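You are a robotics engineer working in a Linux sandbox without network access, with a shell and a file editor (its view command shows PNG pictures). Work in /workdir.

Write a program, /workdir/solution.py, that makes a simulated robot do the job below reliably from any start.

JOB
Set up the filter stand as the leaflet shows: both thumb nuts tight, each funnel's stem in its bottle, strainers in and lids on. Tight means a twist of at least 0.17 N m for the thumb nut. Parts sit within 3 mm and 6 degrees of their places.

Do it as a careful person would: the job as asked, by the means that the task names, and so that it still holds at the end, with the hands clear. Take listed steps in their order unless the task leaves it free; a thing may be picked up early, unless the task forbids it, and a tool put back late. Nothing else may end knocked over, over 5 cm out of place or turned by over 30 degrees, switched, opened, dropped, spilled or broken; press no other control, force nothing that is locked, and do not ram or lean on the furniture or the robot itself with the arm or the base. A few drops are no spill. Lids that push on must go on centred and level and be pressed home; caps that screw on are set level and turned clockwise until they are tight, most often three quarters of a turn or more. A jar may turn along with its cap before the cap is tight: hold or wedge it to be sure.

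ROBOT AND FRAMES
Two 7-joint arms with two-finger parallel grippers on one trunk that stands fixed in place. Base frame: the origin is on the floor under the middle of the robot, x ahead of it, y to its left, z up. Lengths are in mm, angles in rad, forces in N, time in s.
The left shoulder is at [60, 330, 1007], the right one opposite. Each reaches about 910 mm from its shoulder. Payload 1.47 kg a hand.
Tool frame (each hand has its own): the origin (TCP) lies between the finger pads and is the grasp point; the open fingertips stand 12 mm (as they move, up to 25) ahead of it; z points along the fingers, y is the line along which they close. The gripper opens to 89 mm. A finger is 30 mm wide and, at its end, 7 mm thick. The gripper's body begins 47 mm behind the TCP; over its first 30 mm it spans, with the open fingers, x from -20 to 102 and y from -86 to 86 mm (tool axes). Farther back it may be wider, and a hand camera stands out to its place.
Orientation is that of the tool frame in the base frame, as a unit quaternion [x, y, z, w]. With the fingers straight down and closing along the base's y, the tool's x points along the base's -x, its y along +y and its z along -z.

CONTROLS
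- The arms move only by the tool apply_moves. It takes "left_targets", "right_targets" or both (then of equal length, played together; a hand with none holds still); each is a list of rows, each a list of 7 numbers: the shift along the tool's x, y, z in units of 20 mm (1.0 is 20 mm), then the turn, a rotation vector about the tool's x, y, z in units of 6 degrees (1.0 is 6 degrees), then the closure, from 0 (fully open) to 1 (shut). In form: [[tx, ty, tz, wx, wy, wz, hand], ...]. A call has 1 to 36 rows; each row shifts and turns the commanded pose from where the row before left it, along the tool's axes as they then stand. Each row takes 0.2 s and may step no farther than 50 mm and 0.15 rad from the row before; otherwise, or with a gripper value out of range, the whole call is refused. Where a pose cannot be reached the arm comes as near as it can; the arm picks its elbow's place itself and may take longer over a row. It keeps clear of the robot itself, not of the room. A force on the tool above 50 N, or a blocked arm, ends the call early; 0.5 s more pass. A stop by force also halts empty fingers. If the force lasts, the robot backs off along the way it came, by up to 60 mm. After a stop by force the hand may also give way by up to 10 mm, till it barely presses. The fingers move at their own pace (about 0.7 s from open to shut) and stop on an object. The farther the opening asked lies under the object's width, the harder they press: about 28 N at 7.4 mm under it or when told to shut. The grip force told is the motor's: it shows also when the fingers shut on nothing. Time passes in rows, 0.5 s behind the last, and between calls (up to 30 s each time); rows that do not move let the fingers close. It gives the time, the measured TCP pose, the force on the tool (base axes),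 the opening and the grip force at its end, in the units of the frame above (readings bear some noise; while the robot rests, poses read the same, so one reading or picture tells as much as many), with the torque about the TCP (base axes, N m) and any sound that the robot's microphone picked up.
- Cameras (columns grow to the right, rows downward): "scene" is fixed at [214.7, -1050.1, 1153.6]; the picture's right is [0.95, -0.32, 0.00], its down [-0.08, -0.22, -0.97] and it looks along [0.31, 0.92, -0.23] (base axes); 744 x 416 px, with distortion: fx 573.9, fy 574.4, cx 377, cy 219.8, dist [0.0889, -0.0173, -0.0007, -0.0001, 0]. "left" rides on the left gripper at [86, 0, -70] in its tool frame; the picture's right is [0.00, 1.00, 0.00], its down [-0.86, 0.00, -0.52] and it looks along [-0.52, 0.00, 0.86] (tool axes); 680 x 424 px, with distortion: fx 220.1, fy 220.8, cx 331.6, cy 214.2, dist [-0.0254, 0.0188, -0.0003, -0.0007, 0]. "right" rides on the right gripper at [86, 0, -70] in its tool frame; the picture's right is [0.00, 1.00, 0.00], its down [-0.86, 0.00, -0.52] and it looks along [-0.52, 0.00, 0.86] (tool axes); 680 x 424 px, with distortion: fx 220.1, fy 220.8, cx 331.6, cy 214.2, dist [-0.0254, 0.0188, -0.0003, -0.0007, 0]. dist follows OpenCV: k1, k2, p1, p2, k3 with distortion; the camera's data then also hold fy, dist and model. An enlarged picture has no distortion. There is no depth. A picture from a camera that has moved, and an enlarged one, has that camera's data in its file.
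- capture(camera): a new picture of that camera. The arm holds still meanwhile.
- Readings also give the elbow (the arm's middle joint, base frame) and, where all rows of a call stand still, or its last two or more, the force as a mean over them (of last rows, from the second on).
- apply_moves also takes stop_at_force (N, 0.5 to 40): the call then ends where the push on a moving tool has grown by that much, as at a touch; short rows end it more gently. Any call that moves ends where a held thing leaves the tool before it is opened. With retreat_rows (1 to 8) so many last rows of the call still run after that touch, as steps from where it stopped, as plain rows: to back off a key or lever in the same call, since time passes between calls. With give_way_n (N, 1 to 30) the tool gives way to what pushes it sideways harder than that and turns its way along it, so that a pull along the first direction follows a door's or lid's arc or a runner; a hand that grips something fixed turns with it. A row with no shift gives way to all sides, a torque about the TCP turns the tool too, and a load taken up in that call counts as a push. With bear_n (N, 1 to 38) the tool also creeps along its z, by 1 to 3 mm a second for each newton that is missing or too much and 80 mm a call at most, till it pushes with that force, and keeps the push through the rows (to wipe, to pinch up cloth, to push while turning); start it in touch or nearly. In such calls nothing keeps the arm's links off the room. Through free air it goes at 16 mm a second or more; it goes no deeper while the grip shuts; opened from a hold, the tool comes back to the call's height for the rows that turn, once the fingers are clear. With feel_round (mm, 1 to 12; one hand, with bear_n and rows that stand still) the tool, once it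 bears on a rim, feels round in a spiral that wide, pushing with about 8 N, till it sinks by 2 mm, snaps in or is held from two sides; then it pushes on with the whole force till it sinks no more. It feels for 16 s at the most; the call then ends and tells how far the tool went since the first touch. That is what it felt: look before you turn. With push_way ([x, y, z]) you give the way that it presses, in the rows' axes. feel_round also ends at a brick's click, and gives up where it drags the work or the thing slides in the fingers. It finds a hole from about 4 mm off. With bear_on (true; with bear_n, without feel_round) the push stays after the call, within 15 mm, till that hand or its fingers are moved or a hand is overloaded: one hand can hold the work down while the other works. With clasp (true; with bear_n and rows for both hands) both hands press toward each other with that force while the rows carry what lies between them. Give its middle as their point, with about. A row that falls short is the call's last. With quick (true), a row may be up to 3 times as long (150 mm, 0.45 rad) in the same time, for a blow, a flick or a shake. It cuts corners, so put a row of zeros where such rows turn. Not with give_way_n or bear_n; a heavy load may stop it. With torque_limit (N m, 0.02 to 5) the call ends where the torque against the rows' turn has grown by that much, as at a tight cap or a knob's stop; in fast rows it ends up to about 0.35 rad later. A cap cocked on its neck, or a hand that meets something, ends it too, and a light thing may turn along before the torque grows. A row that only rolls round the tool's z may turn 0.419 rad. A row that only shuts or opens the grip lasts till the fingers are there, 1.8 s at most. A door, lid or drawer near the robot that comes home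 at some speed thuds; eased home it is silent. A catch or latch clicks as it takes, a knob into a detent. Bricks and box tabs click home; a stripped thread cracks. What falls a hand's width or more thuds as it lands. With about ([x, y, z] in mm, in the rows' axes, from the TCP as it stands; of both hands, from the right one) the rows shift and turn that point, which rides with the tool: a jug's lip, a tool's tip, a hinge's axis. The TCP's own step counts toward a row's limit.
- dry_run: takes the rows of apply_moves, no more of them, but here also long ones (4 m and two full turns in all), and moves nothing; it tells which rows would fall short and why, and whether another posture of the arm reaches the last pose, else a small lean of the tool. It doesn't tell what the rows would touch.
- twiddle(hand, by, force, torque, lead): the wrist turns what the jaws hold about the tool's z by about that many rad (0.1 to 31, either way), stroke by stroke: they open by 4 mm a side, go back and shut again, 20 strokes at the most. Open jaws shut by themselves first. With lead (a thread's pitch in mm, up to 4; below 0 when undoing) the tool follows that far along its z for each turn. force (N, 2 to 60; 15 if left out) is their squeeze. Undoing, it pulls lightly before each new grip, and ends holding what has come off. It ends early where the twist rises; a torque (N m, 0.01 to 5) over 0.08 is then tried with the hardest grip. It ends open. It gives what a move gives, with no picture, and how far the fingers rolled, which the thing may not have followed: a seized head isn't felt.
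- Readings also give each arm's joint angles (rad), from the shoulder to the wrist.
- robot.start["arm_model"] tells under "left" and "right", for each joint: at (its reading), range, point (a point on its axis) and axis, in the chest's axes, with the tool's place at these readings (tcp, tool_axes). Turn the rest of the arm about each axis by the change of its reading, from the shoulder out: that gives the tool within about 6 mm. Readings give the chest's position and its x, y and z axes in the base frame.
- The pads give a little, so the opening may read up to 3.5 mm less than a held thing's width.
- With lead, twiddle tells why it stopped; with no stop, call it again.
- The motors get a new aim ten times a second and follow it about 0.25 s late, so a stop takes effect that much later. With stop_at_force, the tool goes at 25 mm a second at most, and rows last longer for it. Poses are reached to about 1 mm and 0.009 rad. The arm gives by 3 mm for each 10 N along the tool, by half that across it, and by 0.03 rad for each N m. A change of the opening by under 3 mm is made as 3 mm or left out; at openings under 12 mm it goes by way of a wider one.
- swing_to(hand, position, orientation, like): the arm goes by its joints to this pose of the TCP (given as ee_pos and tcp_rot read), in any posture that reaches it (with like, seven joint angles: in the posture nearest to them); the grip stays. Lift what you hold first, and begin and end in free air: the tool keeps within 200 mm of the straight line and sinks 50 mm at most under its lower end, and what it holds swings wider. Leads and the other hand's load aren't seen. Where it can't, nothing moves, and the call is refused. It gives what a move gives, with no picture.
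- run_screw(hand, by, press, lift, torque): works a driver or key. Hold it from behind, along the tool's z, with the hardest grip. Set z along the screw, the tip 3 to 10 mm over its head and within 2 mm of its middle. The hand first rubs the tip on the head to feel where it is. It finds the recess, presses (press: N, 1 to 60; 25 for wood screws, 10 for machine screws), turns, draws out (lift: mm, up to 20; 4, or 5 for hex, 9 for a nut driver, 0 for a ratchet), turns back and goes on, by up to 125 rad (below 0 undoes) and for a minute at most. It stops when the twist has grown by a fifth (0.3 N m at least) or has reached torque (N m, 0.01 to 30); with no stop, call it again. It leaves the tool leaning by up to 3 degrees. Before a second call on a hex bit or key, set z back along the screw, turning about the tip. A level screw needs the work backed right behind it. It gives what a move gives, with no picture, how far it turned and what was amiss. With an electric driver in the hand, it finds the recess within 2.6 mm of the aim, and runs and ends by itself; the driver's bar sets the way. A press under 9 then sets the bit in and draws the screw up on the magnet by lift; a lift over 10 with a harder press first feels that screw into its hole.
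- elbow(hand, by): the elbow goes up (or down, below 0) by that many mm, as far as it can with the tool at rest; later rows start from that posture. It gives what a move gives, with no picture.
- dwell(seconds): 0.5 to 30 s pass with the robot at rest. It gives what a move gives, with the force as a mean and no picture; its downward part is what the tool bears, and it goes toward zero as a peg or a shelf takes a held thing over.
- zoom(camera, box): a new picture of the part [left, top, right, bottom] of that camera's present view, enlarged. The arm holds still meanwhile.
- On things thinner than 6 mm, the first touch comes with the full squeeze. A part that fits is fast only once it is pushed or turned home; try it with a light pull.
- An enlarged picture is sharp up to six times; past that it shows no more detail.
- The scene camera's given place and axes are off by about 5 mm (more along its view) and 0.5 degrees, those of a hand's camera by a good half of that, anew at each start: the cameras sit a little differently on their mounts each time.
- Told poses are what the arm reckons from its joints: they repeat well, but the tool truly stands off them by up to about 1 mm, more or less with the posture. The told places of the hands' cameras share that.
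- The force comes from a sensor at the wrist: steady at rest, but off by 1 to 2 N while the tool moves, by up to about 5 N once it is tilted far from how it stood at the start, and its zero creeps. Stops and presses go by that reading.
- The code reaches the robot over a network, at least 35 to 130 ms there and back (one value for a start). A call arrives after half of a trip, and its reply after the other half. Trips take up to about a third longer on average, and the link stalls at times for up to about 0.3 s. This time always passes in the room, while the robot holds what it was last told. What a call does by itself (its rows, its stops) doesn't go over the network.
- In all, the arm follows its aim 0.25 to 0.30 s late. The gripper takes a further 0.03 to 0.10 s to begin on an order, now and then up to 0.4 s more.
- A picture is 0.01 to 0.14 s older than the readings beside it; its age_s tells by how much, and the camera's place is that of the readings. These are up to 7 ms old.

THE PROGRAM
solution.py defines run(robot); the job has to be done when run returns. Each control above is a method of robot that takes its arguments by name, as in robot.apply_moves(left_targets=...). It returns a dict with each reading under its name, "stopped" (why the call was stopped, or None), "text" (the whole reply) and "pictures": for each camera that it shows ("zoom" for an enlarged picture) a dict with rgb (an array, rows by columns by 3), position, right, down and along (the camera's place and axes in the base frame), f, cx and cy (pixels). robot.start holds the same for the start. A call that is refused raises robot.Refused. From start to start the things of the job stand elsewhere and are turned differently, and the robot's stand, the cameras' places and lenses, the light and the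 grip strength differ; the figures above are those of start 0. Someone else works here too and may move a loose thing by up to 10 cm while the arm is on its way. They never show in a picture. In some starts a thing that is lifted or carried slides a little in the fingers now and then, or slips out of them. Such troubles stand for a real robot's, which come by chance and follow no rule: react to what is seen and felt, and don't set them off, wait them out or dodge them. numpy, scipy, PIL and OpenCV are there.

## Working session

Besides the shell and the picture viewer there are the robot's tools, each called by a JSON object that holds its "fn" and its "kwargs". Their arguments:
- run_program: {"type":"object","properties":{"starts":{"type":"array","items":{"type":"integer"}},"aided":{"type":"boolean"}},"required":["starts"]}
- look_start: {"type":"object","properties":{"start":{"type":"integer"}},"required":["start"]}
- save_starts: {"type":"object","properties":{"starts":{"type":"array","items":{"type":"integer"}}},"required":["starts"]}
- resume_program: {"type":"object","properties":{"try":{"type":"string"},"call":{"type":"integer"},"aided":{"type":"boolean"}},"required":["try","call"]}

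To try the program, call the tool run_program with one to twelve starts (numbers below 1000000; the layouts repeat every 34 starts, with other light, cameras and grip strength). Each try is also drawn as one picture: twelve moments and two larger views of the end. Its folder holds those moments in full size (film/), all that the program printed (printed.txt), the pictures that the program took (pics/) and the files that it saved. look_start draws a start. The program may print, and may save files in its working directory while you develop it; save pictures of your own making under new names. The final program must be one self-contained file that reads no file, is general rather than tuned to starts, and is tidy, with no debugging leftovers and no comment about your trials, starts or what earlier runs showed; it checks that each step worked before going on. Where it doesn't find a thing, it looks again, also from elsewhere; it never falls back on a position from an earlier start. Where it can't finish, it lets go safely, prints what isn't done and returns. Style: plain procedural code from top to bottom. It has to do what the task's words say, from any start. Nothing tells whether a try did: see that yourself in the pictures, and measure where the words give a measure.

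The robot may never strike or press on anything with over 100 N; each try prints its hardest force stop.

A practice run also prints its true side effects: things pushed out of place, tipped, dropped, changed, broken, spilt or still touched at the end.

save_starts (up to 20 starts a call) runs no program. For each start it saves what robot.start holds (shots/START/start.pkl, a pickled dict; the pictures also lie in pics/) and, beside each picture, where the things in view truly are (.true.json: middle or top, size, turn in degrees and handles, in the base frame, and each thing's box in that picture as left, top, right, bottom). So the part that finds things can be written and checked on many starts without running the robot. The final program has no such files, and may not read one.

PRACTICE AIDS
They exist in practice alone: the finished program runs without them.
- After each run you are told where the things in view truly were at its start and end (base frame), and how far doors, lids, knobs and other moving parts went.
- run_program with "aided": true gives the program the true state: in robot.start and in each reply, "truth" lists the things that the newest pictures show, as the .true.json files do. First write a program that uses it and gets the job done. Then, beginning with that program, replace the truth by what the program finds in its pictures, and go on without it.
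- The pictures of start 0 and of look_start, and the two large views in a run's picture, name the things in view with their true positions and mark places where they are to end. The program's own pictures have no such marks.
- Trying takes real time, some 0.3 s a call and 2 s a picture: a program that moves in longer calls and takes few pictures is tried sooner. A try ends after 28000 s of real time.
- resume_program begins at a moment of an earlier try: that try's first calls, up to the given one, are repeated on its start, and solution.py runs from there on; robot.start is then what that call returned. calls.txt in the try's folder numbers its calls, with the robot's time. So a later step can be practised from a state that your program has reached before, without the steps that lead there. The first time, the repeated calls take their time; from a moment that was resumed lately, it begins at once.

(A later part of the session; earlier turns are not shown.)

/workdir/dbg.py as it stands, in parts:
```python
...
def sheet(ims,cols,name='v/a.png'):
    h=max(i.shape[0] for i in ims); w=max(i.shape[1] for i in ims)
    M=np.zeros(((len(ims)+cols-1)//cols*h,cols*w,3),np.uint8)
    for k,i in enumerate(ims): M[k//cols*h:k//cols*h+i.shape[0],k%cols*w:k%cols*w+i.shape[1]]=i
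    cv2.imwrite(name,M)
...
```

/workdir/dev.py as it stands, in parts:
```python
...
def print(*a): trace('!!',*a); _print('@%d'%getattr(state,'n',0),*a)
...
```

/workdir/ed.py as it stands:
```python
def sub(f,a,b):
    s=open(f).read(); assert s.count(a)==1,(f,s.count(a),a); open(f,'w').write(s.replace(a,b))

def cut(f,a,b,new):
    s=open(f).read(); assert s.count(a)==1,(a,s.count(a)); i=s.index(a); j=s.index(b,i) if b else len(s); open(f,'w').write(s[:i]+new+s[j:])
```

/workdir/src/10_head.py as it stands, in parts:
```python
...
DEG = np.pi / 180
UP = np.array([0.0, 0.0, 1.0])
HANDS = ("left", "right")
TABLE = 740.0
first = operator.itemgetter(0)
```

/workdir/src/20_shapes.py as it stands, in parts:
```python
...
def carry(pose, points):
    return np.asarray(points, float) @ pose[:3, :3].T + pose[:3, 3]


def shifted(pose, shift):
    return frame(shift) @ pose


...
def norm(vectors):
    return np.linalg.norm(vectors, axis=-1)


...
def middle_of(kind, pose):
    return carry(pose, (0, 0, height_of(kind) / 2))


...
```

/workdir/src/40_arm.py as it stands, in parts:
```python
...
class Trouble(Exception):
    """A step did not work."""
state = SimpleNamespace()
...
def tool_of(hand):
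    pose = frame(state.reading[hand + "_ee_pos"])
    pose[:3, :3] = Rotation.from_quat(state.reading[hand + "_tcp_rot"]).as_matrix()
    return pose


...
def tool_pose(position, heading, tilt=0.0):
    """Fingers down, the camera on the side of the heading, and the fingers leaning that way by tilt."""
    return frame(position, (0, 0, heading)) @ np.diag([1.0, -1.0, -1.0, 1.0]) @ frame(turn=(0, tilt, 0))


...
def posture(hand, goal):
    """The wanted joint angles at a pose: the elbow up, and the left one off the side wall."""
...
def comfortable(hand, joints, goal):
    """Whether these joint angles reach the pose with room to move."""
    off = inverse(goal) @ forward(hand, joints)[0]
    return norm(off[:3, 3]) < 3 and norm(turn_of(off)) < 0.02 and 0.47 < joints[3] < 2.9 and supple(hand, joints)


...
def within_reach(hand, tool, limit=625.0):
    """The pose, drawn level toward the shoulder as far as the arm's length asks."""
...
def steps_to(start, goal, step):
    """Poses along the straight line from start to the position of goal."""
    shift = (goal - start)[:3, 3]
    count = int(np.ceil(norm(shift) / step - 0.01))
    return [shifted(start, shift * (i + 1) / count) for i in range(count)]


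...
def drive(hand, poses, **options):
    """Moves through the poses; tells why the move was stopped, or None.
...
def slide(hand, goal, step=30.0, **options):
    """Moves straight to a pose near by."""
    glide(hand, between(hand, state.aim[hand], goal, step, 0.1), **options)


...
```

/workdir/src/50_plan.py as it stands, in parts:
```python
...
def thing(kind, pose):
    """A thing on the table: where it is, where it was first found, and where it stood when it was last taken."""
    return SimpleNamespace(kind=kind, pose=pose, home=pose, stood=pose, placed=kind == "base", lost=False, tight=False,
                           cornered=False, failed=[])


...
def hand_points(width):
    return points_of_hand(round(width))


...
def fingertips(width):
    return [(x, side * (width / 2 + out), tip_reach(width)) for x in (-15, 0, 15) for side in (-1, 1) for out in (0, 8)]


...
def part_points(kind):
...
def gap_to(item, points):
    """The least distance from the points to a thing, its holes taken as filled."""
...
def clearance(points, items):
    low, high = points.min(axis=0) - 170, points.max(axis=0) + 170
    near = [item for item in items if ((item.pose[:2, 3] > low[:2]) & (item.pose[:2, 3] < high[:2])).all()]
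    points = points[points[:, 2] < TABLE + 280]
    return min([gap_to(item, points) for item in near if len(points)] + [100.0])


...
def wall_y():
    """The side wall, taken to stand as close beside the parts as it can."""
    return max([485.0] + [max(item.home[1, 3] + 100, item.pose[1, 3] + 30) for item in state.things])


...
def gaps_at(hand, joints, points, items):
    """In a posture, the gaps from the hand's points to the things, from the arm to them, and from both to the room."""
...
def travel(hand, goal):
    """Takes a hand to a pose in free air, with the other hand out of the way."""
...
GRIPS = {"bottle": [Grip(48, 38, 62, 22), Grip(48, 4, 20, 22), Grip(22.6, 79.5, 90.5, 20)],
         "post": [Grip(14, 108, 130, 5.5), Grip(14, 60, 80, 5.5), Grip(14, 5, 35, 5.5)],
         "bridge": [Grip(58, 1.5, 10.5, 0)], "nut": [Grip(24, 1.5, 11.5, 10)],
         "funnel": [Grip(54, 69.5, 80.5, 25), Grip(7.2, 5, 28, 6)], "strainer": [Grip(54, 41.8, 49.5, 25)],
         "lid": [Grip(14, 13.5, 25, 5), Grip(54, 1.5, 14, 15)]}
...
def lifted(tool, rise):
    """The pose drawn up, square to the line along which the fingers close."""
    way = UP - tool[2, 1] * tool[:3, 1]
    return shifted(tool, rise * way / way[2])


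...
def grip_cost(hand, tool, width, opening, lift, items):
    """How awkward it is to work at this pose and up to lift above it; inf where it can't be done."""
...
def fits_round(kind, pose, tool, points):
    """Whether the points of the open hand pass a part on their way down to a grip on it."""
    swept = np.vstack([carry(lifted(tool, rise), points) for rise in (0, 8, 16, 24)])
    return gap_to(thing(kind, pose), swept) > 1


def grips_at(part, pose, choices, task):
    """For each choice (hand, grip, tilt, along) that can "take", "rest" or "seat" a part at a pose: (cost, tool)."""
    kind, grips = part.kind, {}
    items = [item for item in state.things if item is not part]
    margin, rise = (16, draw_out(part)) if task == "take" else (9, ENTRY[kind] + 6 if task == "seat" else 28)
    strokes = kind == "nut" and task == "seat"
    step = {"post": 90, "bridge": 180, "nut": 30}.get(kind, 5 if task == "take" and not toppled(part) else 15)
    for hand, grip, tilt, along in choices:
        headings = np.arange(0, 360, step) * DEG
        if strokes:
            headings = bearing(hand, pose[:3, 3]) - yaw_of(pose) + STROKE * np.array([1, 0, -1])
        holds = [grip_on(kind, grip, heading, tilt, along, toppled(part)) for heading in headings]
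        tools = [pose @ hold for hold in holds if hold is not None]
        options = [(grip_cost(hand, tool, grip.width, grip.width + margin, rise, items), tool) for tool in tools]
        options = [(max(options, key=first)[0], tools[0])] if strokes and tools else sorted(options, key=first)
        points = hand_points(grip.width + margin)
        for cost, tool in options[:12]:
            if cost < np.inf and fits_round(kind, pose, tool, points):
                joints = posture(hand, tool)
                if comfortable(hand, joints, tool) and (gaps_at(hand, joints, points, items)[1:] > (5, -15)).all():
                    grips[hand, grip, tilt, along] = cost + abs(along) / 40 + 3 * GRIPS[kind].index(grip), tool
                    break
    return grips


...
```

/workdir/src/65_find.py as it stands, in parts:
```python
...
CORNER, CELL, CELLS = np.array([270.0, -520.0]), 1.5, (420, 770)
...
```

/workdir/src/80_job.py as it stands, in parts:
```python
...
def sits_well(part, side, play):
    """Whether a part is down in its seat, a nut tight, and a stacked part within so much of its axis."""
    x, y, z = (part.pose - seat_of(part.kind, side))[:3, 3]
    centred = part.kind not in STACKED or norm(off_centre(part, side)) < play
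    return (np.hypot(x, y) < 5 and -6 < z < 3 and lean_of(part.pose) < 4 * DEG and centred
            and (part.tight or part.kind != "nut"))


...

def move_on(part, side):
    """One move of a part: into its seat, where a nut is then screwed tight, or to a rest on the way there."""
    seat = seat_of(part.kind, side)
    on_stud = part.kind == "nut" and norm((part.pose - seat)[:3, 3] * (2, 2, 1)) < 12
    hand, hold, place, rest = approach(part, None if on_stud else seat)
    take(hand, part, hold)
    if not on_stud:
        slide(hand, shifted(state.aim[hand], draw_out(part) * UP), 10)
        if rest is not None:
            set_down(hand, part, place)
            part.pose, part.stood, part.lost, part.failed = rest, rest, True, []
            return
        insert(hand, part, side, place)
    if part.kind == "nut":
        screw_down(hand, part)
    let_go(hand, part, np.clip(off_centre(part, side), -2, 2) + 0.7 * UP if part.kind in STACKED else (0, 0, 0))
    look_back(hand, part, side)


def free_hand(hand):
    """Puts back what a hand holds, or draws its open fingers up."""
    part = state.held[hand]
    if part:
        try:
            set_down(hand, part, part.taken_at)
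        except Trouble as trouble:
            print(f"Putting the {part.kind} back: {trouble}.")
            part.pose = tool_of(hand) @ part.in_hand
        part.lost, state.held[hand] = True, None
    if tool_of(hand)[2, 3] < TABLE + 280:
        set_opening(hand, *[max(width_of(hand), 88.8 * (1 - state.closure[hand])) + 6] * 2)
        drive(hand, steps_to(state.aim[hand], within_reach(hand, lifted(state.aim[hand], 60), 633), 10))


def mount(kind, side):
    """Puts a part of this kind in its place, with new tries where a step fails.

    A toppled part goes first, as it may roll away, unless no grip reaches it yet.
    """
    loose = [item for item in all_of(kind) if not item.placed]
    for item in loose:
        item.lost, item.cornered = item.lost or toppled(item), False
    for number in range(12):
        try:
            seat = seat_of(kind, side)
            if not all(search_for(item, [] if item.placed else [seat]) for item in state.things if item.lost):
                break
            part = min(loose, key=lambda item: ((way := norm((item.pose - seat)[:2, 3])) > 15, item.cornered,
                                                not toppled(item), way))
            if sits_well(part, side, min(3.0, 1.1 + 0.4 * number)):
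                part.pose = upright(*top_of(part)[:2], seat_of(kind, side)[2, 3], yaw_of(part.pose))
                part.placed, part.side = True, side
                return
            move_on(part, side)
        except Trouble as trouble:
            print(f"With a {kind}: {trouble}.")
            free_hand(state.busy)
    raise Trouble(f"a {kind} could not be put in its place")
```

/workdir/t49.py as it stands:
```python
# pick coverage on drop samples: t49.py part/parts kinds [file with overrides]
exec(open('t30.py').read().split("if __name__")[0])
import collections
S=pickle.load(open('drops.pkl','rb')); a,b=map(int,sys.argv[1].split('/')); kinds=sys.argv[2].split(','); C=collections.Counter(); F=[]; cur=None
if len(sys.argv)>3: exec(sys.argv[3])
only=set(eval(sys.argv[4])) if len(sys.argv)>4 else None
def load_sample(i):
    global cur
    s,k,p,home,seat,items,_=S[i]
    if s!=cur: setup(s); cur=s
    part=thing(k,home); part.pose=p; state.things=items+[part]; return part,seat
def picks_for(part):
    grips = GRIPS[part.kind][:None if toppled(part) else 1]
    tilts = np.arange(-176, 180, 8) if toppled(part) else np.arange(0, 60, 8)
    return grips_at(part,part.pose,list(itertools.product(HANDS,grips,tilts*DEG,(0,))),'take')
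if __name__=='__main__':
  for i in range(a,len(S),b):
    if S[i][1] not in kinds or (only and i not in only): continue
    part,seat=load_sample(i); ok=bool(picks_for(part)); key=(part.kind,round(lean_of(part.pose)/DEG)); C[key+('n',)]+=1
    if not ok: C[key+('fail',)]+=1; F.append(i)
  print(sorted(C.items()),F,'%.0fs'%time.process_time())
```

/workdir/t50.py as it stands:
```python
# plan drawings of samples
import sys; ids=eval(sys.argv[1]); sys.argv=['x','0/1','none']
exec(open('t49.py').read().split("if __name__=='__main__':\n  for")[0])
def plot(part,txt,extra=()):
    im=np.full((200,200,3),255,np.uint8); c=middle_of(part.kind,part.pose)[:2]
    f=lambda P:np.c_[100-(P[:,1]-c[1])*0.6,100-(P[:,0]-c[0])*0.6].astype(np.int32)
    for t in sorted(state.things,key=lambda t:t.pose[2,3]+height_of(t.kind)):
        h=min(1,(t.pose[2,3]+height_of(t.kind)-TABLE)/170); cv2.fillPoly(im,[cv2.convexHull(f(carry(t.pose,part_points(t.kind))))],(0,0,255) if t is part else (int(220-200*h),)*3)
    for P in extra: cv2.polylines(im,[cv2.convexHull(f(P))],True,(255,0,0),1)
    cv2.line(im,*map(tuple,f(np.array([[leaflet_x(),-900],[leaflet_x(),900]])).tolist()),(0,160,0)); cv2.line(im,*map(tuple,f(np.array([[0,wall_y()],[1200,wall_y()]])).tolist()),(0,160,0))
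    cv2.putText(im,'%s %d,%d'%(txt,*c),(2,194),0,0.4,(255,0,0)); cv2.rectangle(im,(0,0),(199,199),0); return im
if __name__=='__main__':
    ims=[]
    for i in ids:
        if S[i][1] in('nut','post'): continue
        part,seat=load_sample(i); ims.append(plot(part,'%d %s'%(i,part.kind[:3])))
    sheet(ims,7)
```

View /workdir/v/a.png

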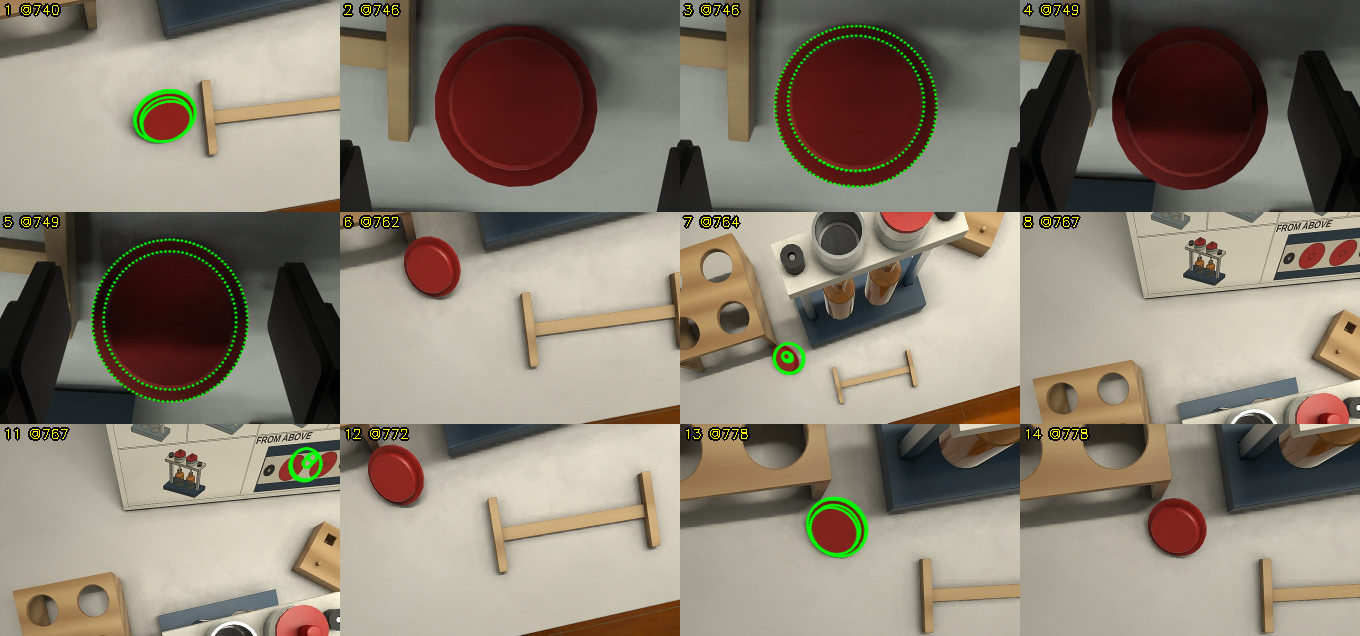

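```bash
cd /workdir && python3 - <<'EOF'
from ed import sub
sub('src/50_plan.py','''            if cost < np.inf and fits_round(kind, pose, tool, points):
                joints = posture(hand, tool)
                if comfortable(hand, joints, tool) and (gaps_at(hand, joints, points, items)[1:] > (5, -15)).all():
                    grips[hand, grip, tilt, along] = cost + abs(along) / 40 + 3 * GRIPS[kind].index(grip), tool
                    break
''','''            if cost < np.inf and fits_round(kind, pose, tool, points) and arm_fits(hand, tool, points, items):
                grips[hand, grip, tilt, along] = cost + abs(along) / 40 + 3 * GRIPS[kind].index(grip), tool
                break
''')
sub('src/50_plan.py','''    """Whether the points of the open hand pass a part on their way down to a grip on it."""
    swept = np.vstack([carry(lifted(tool, rise), points) for rise in (0, 8, 16, 24)])
    return gap_to(thing(kind, pose), swept) > 1
''','''    """Whether the hand's points pass a part on their way down to this pose of the tool."""
    swept = np.vstack([carry(lifted(tool, rise), points) for rise in (0, 8, 16, 24)])
    return gap_to(thing(kind, pose), swept) > 1


def arm_fits(hand, tool, points, items):
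    """Whether the arm reaches a pose with room to move, clear of the things and of the room."""
    joints = posture(hand, tool)
    return comfortable(hand, joints, tool) and (gaps_at(hand, joints, points, items)[1:] > (5, -15)).all()
''')
open('src/50_plan.py','a').write('''

def pushes_for(part, items):
    """Level shifts that take a part toward open table in easy reach, the best first."""
    points, middle = carry(part.pose, part_points(part.kind)), middle_of(part.kind, part.pose)
    front = CORNER[0] + CELL * state.bare.any(axis=0).argmax()
    options = []
    for way in np.arange(0, 360, 15) * DEG:
        shift = 50 * np.array([np.cos(way), np.sin(way), 0])
        end = (middle + shift)[:2]
        outside = end - np.clip(end, (front + 80, -300), (620, wall_y() - 110))
        gaps = [clearance(points + share * shift, items) for share in (0, 0.3, 0.6, 1)]
        if min(gaps) > min(gaps[0], 0) - 2 and (outside[0] > -40 or shift[0] > 0):
            options.append((norm(outside) - min(gaps[-1], 60), shift))
    return [shift for _, shift in sorted(options, key=first)]


def plan_push(part):
    """How shut fingers can push a cornered part free: the hand, and the tool's poses at both ends."""
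    items, points = [item for item in state.things if item is not part], hand_points(0)
    middle = middle_of(part.kind, part.pose)
    heights = (3, 29) if middle[2] > TABLE + 20 else (3,)
    for shift in pushes_for(part, items):
        options = []
        for heading, tilt, height in itertools.product(range(0, 360, 15), range(0, 50, 8), heights):
            tool = tool_pose(middle, heading * DEG, tilt * DEG)
            tips = carry(tool, fingertips(0))
            tool = shifted(tool, (*(middle - tips.mean(axis=0))[:2], TABLE + height - tips[:, 2].min()))
            while not fits_round(part.kind, part.pose, shifted(tool, shift / 25), points):
                tool = shifted(tool, -shift / 12)
            for hand in HANDS:
                cost = sum(grip_cost(hand, shifted(tool, t * shift), 0, 0, 30, items) for t in (0, 0.5, 1))
                options += [(cost + height / 10, hand, tool, shifted(tool, shift))] * (cost < np.inf)
        for _, hand, *ends in sorted(options, key=first):
            if all(arm_fits(hand, end, points, items) for end in ends):
                return hand, *ends
    raise Trouble(f"the {part.kind} cannot be pushed free")
''')
sub('src/80_job.py','''def free_hand(hand):''','''def push_free(part):
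    """Pushes a cornered part gently toward open table, where it is then sought anew."""
    part.cornered, part.lost = False, True
    hand, start, end = plan_push(part)
    state.closure[hand] = 1.0
    travel(hand, within_reach(hand, shifted(start, 75 * UP), 633))
    slide(hand, within_reach(hand, shifted(start, 55 * UP), 633))
    if drive(hand, steps_to(state.aim[hand], start, 5) + [start], stop_at_force=5):
        raise Trouble(f"the fingers met something beside the {part.kind}")
    drive(hand, steps_to(start, end, 4) + [end], stop_at_force=5)
    way = (tool_of(hand) - start)[:3, 3] * (1, 1, 0)
    part.pose = shifted(part.pose, way)
    for shift in (-way / 6, 60 * UP):
        slide(hand, within_reach(hand, shifted(state.aim[hand], shift), 633), 10)


def free_hand(hand):''')
sub('src/80_job.py','''    for number in range(12):
        try:''','''    play = 1.5
    for _ in range(18):
        try:''')
sub('src/80_job.py','''            if sits_well(part, side, min(3.0, 1.1 + 0.4 * number)):''','''            if sits_well(part, side, play):''')
sub('src/80_job.py','''            move_on(part, side)
        except''','''            if norm((part.pose - seat)[:2, 3]) < 15:
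                play = min(3.0, play + 0.4)
            if part.cornered and norm((part.pose - seat)[:2, 3]) > 15:
                push_free(part)
            else:
                move_on(part, side)
        except''')
EOF
cat > t52.py <<'EOF'
import sys; ids=eval(sys.argv[1]); sys.argv=['x','[]']
exec(open('t50.py').read().split("if __name__=='__main__':\n    ims")[0])
ims=[]
for i in ids:
    part,seat=load_sample(i); r=''; t=time.time()
    for k in range(4):
        try: hand,a,b=plan_push(part)
        except Trouble: r+='X'; k==0 and ims.append(plot(part,'%d X'%i)); break
        if k==0: ims.append(plot(part,'%d'%i,[carry(a,fingertips(0)),carry(b,fingertips(0))]))
        part.pose=shifted(part.pose,(b-a)[:3,3]*0.9); r+='%s%d '%(hand[0],np.arccos(-a[2,2])/DEG+0.5)
        if picks_for(part): r+='ok'; break
    print(i,part.kind,r,'%.0fs'%(time.time()-t),end=' | ',flush=True)
sheet(ims,7,'v/a%d.png'%(ids[0]%2))
EOF
(timeout 570 python3 t52.py "[7, 111, 119, 155, 227, 269, 279, 319, 371, 379, 397, 431, 527, 561, 615, 631, 657, 665, 691, 773, 787, 801, 815, 11, 63]" > v/o1.txt 2>&1 &); timeout 570 python3 t52.py "[58, 84, 110, 118, 294, 318, 372, 378, 382, 396, 422, 430, 476, 482, 484, 526, 538, 630, 632, 658, 668, 760, 772, 786, 788, 798, 814, 8, 36]"; sleep 15; echo; cat v/o1.txt
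```

```text
Traceback (most recent call last):
  File "/workdir/t52.py", line 13, in <module>
    sheet(ims,7,'v/a%d.png'%(ids[0]%2))
                             ~~~^^^
IndexError: list index out of rangeTraceback (most recent call last):
  File "/workdir/t52.py", line 13, in <module>
    sheet(ims,7,'v/a%d.png'%(ids[0]%2))
                             ~~~^^^
IndexError: list index out of range
```

```bash
cd /workdir; wc -l src/*; cat t52.py; cat t50.py
```

```text
   23 src/10_head.py
  186 src/20_shapes.py
  153 src/30_fit.py
  230 src/40_arm.py
  380 src/50_plan.py
   60 src/60_look.py
  169 src/65_find.py
  178 src/70_survey.py
  357 src/80_job.py
   33 src/90_run.py
 1769 total
import sys; ids=eval(sys.argv[1]); sys.argv=['x','[]']
exec(open('t50.py').read().split("if __name__=='__main__':\n    ims")[0])
ims=[]
for i in ids:
    part,seat=load_sample(i); r=''; t=time.time()
    for k in range(4):
        try: hand,a,b=plan_push(part)
        except Trouble: r+='X'; k==0 and ims.append(plot(part,'%d X'%i)); break
        if k==0: ims.append(plot(part,'%d'%i,[carry(a,fingertips(0)),carry(b,fingertips(0))]))
        part.pose=shifted(part.pose,(b-a)[:3,3]*0.9); r+='%s%d '%(hand[0],np.arccos(-a[2,2])/DEG+0.5)
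        if picks_for(part): r+='ok'; break
    print(i,part.kind,r,'%.0fs'%(time.time()-t),end=' | ',flush=True)
sheet(ims,7,'v/a%d.png'%(ids[0]%2))
# plan drawings of samples
import sys; ids=eval(sys.argv[1]); sys.argv=['x','0/1','none']
exec(open('t49.py').read().split("if __name__=='__main__':\n  for")[0])
def plot(part,txt,extra=()):
    im=np.full((200,200,3),255,np.uint8); c=middle_of(part.kind,part.pose)[:2]
    f=lambda P:np.c_[100-(P[:,1]-c[1])*0.6,100-(P[:,0]-c[0])*0.6].astype(np.int32)
    for t in sorted(state.things,key=lambda t:t.pose[2,3]+height_of(t.kind)):
        h=min(1,(t.pose[2,3]+height_of(t.kind)-TABLE)/170); cv2.fillPoly(im,[cv2.convexHull(f(carry(t.pose,part_points(t.kind))))],(0,0,255) if t is part else (int(220-200*h),)*3)
    for P in extra: cv2.polylines(im,[cv2.convexHull(f(P))],True,(255,0,0),1)
    cv2.line(im,*map(tuple,f(np.array([[leaflet_x(),-900],[leaflet_x(),900]])).tolist()),(0,160,0)); cv2.line(im,*map(tuple,f(np.array([[0,wall_y()],[1200,wall_y()]])).tolist()),(0,160,0))
    cv2.putText(im,'%s %d,%d'%(txt,*c),(2,194),0,0.4,(255,0,0)); cv2.rectangle(im,(0,0),(199,199),0); return im
if __name__=='__main__':
    ims=[]
    for i in ids:
        if S[i][1] in('nut','post'): continue
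        part,seat=load_sample(i); ims.append(plot(part,'%d %s'%(i,part.kind[:3])))
    sheet(ims,7)
```

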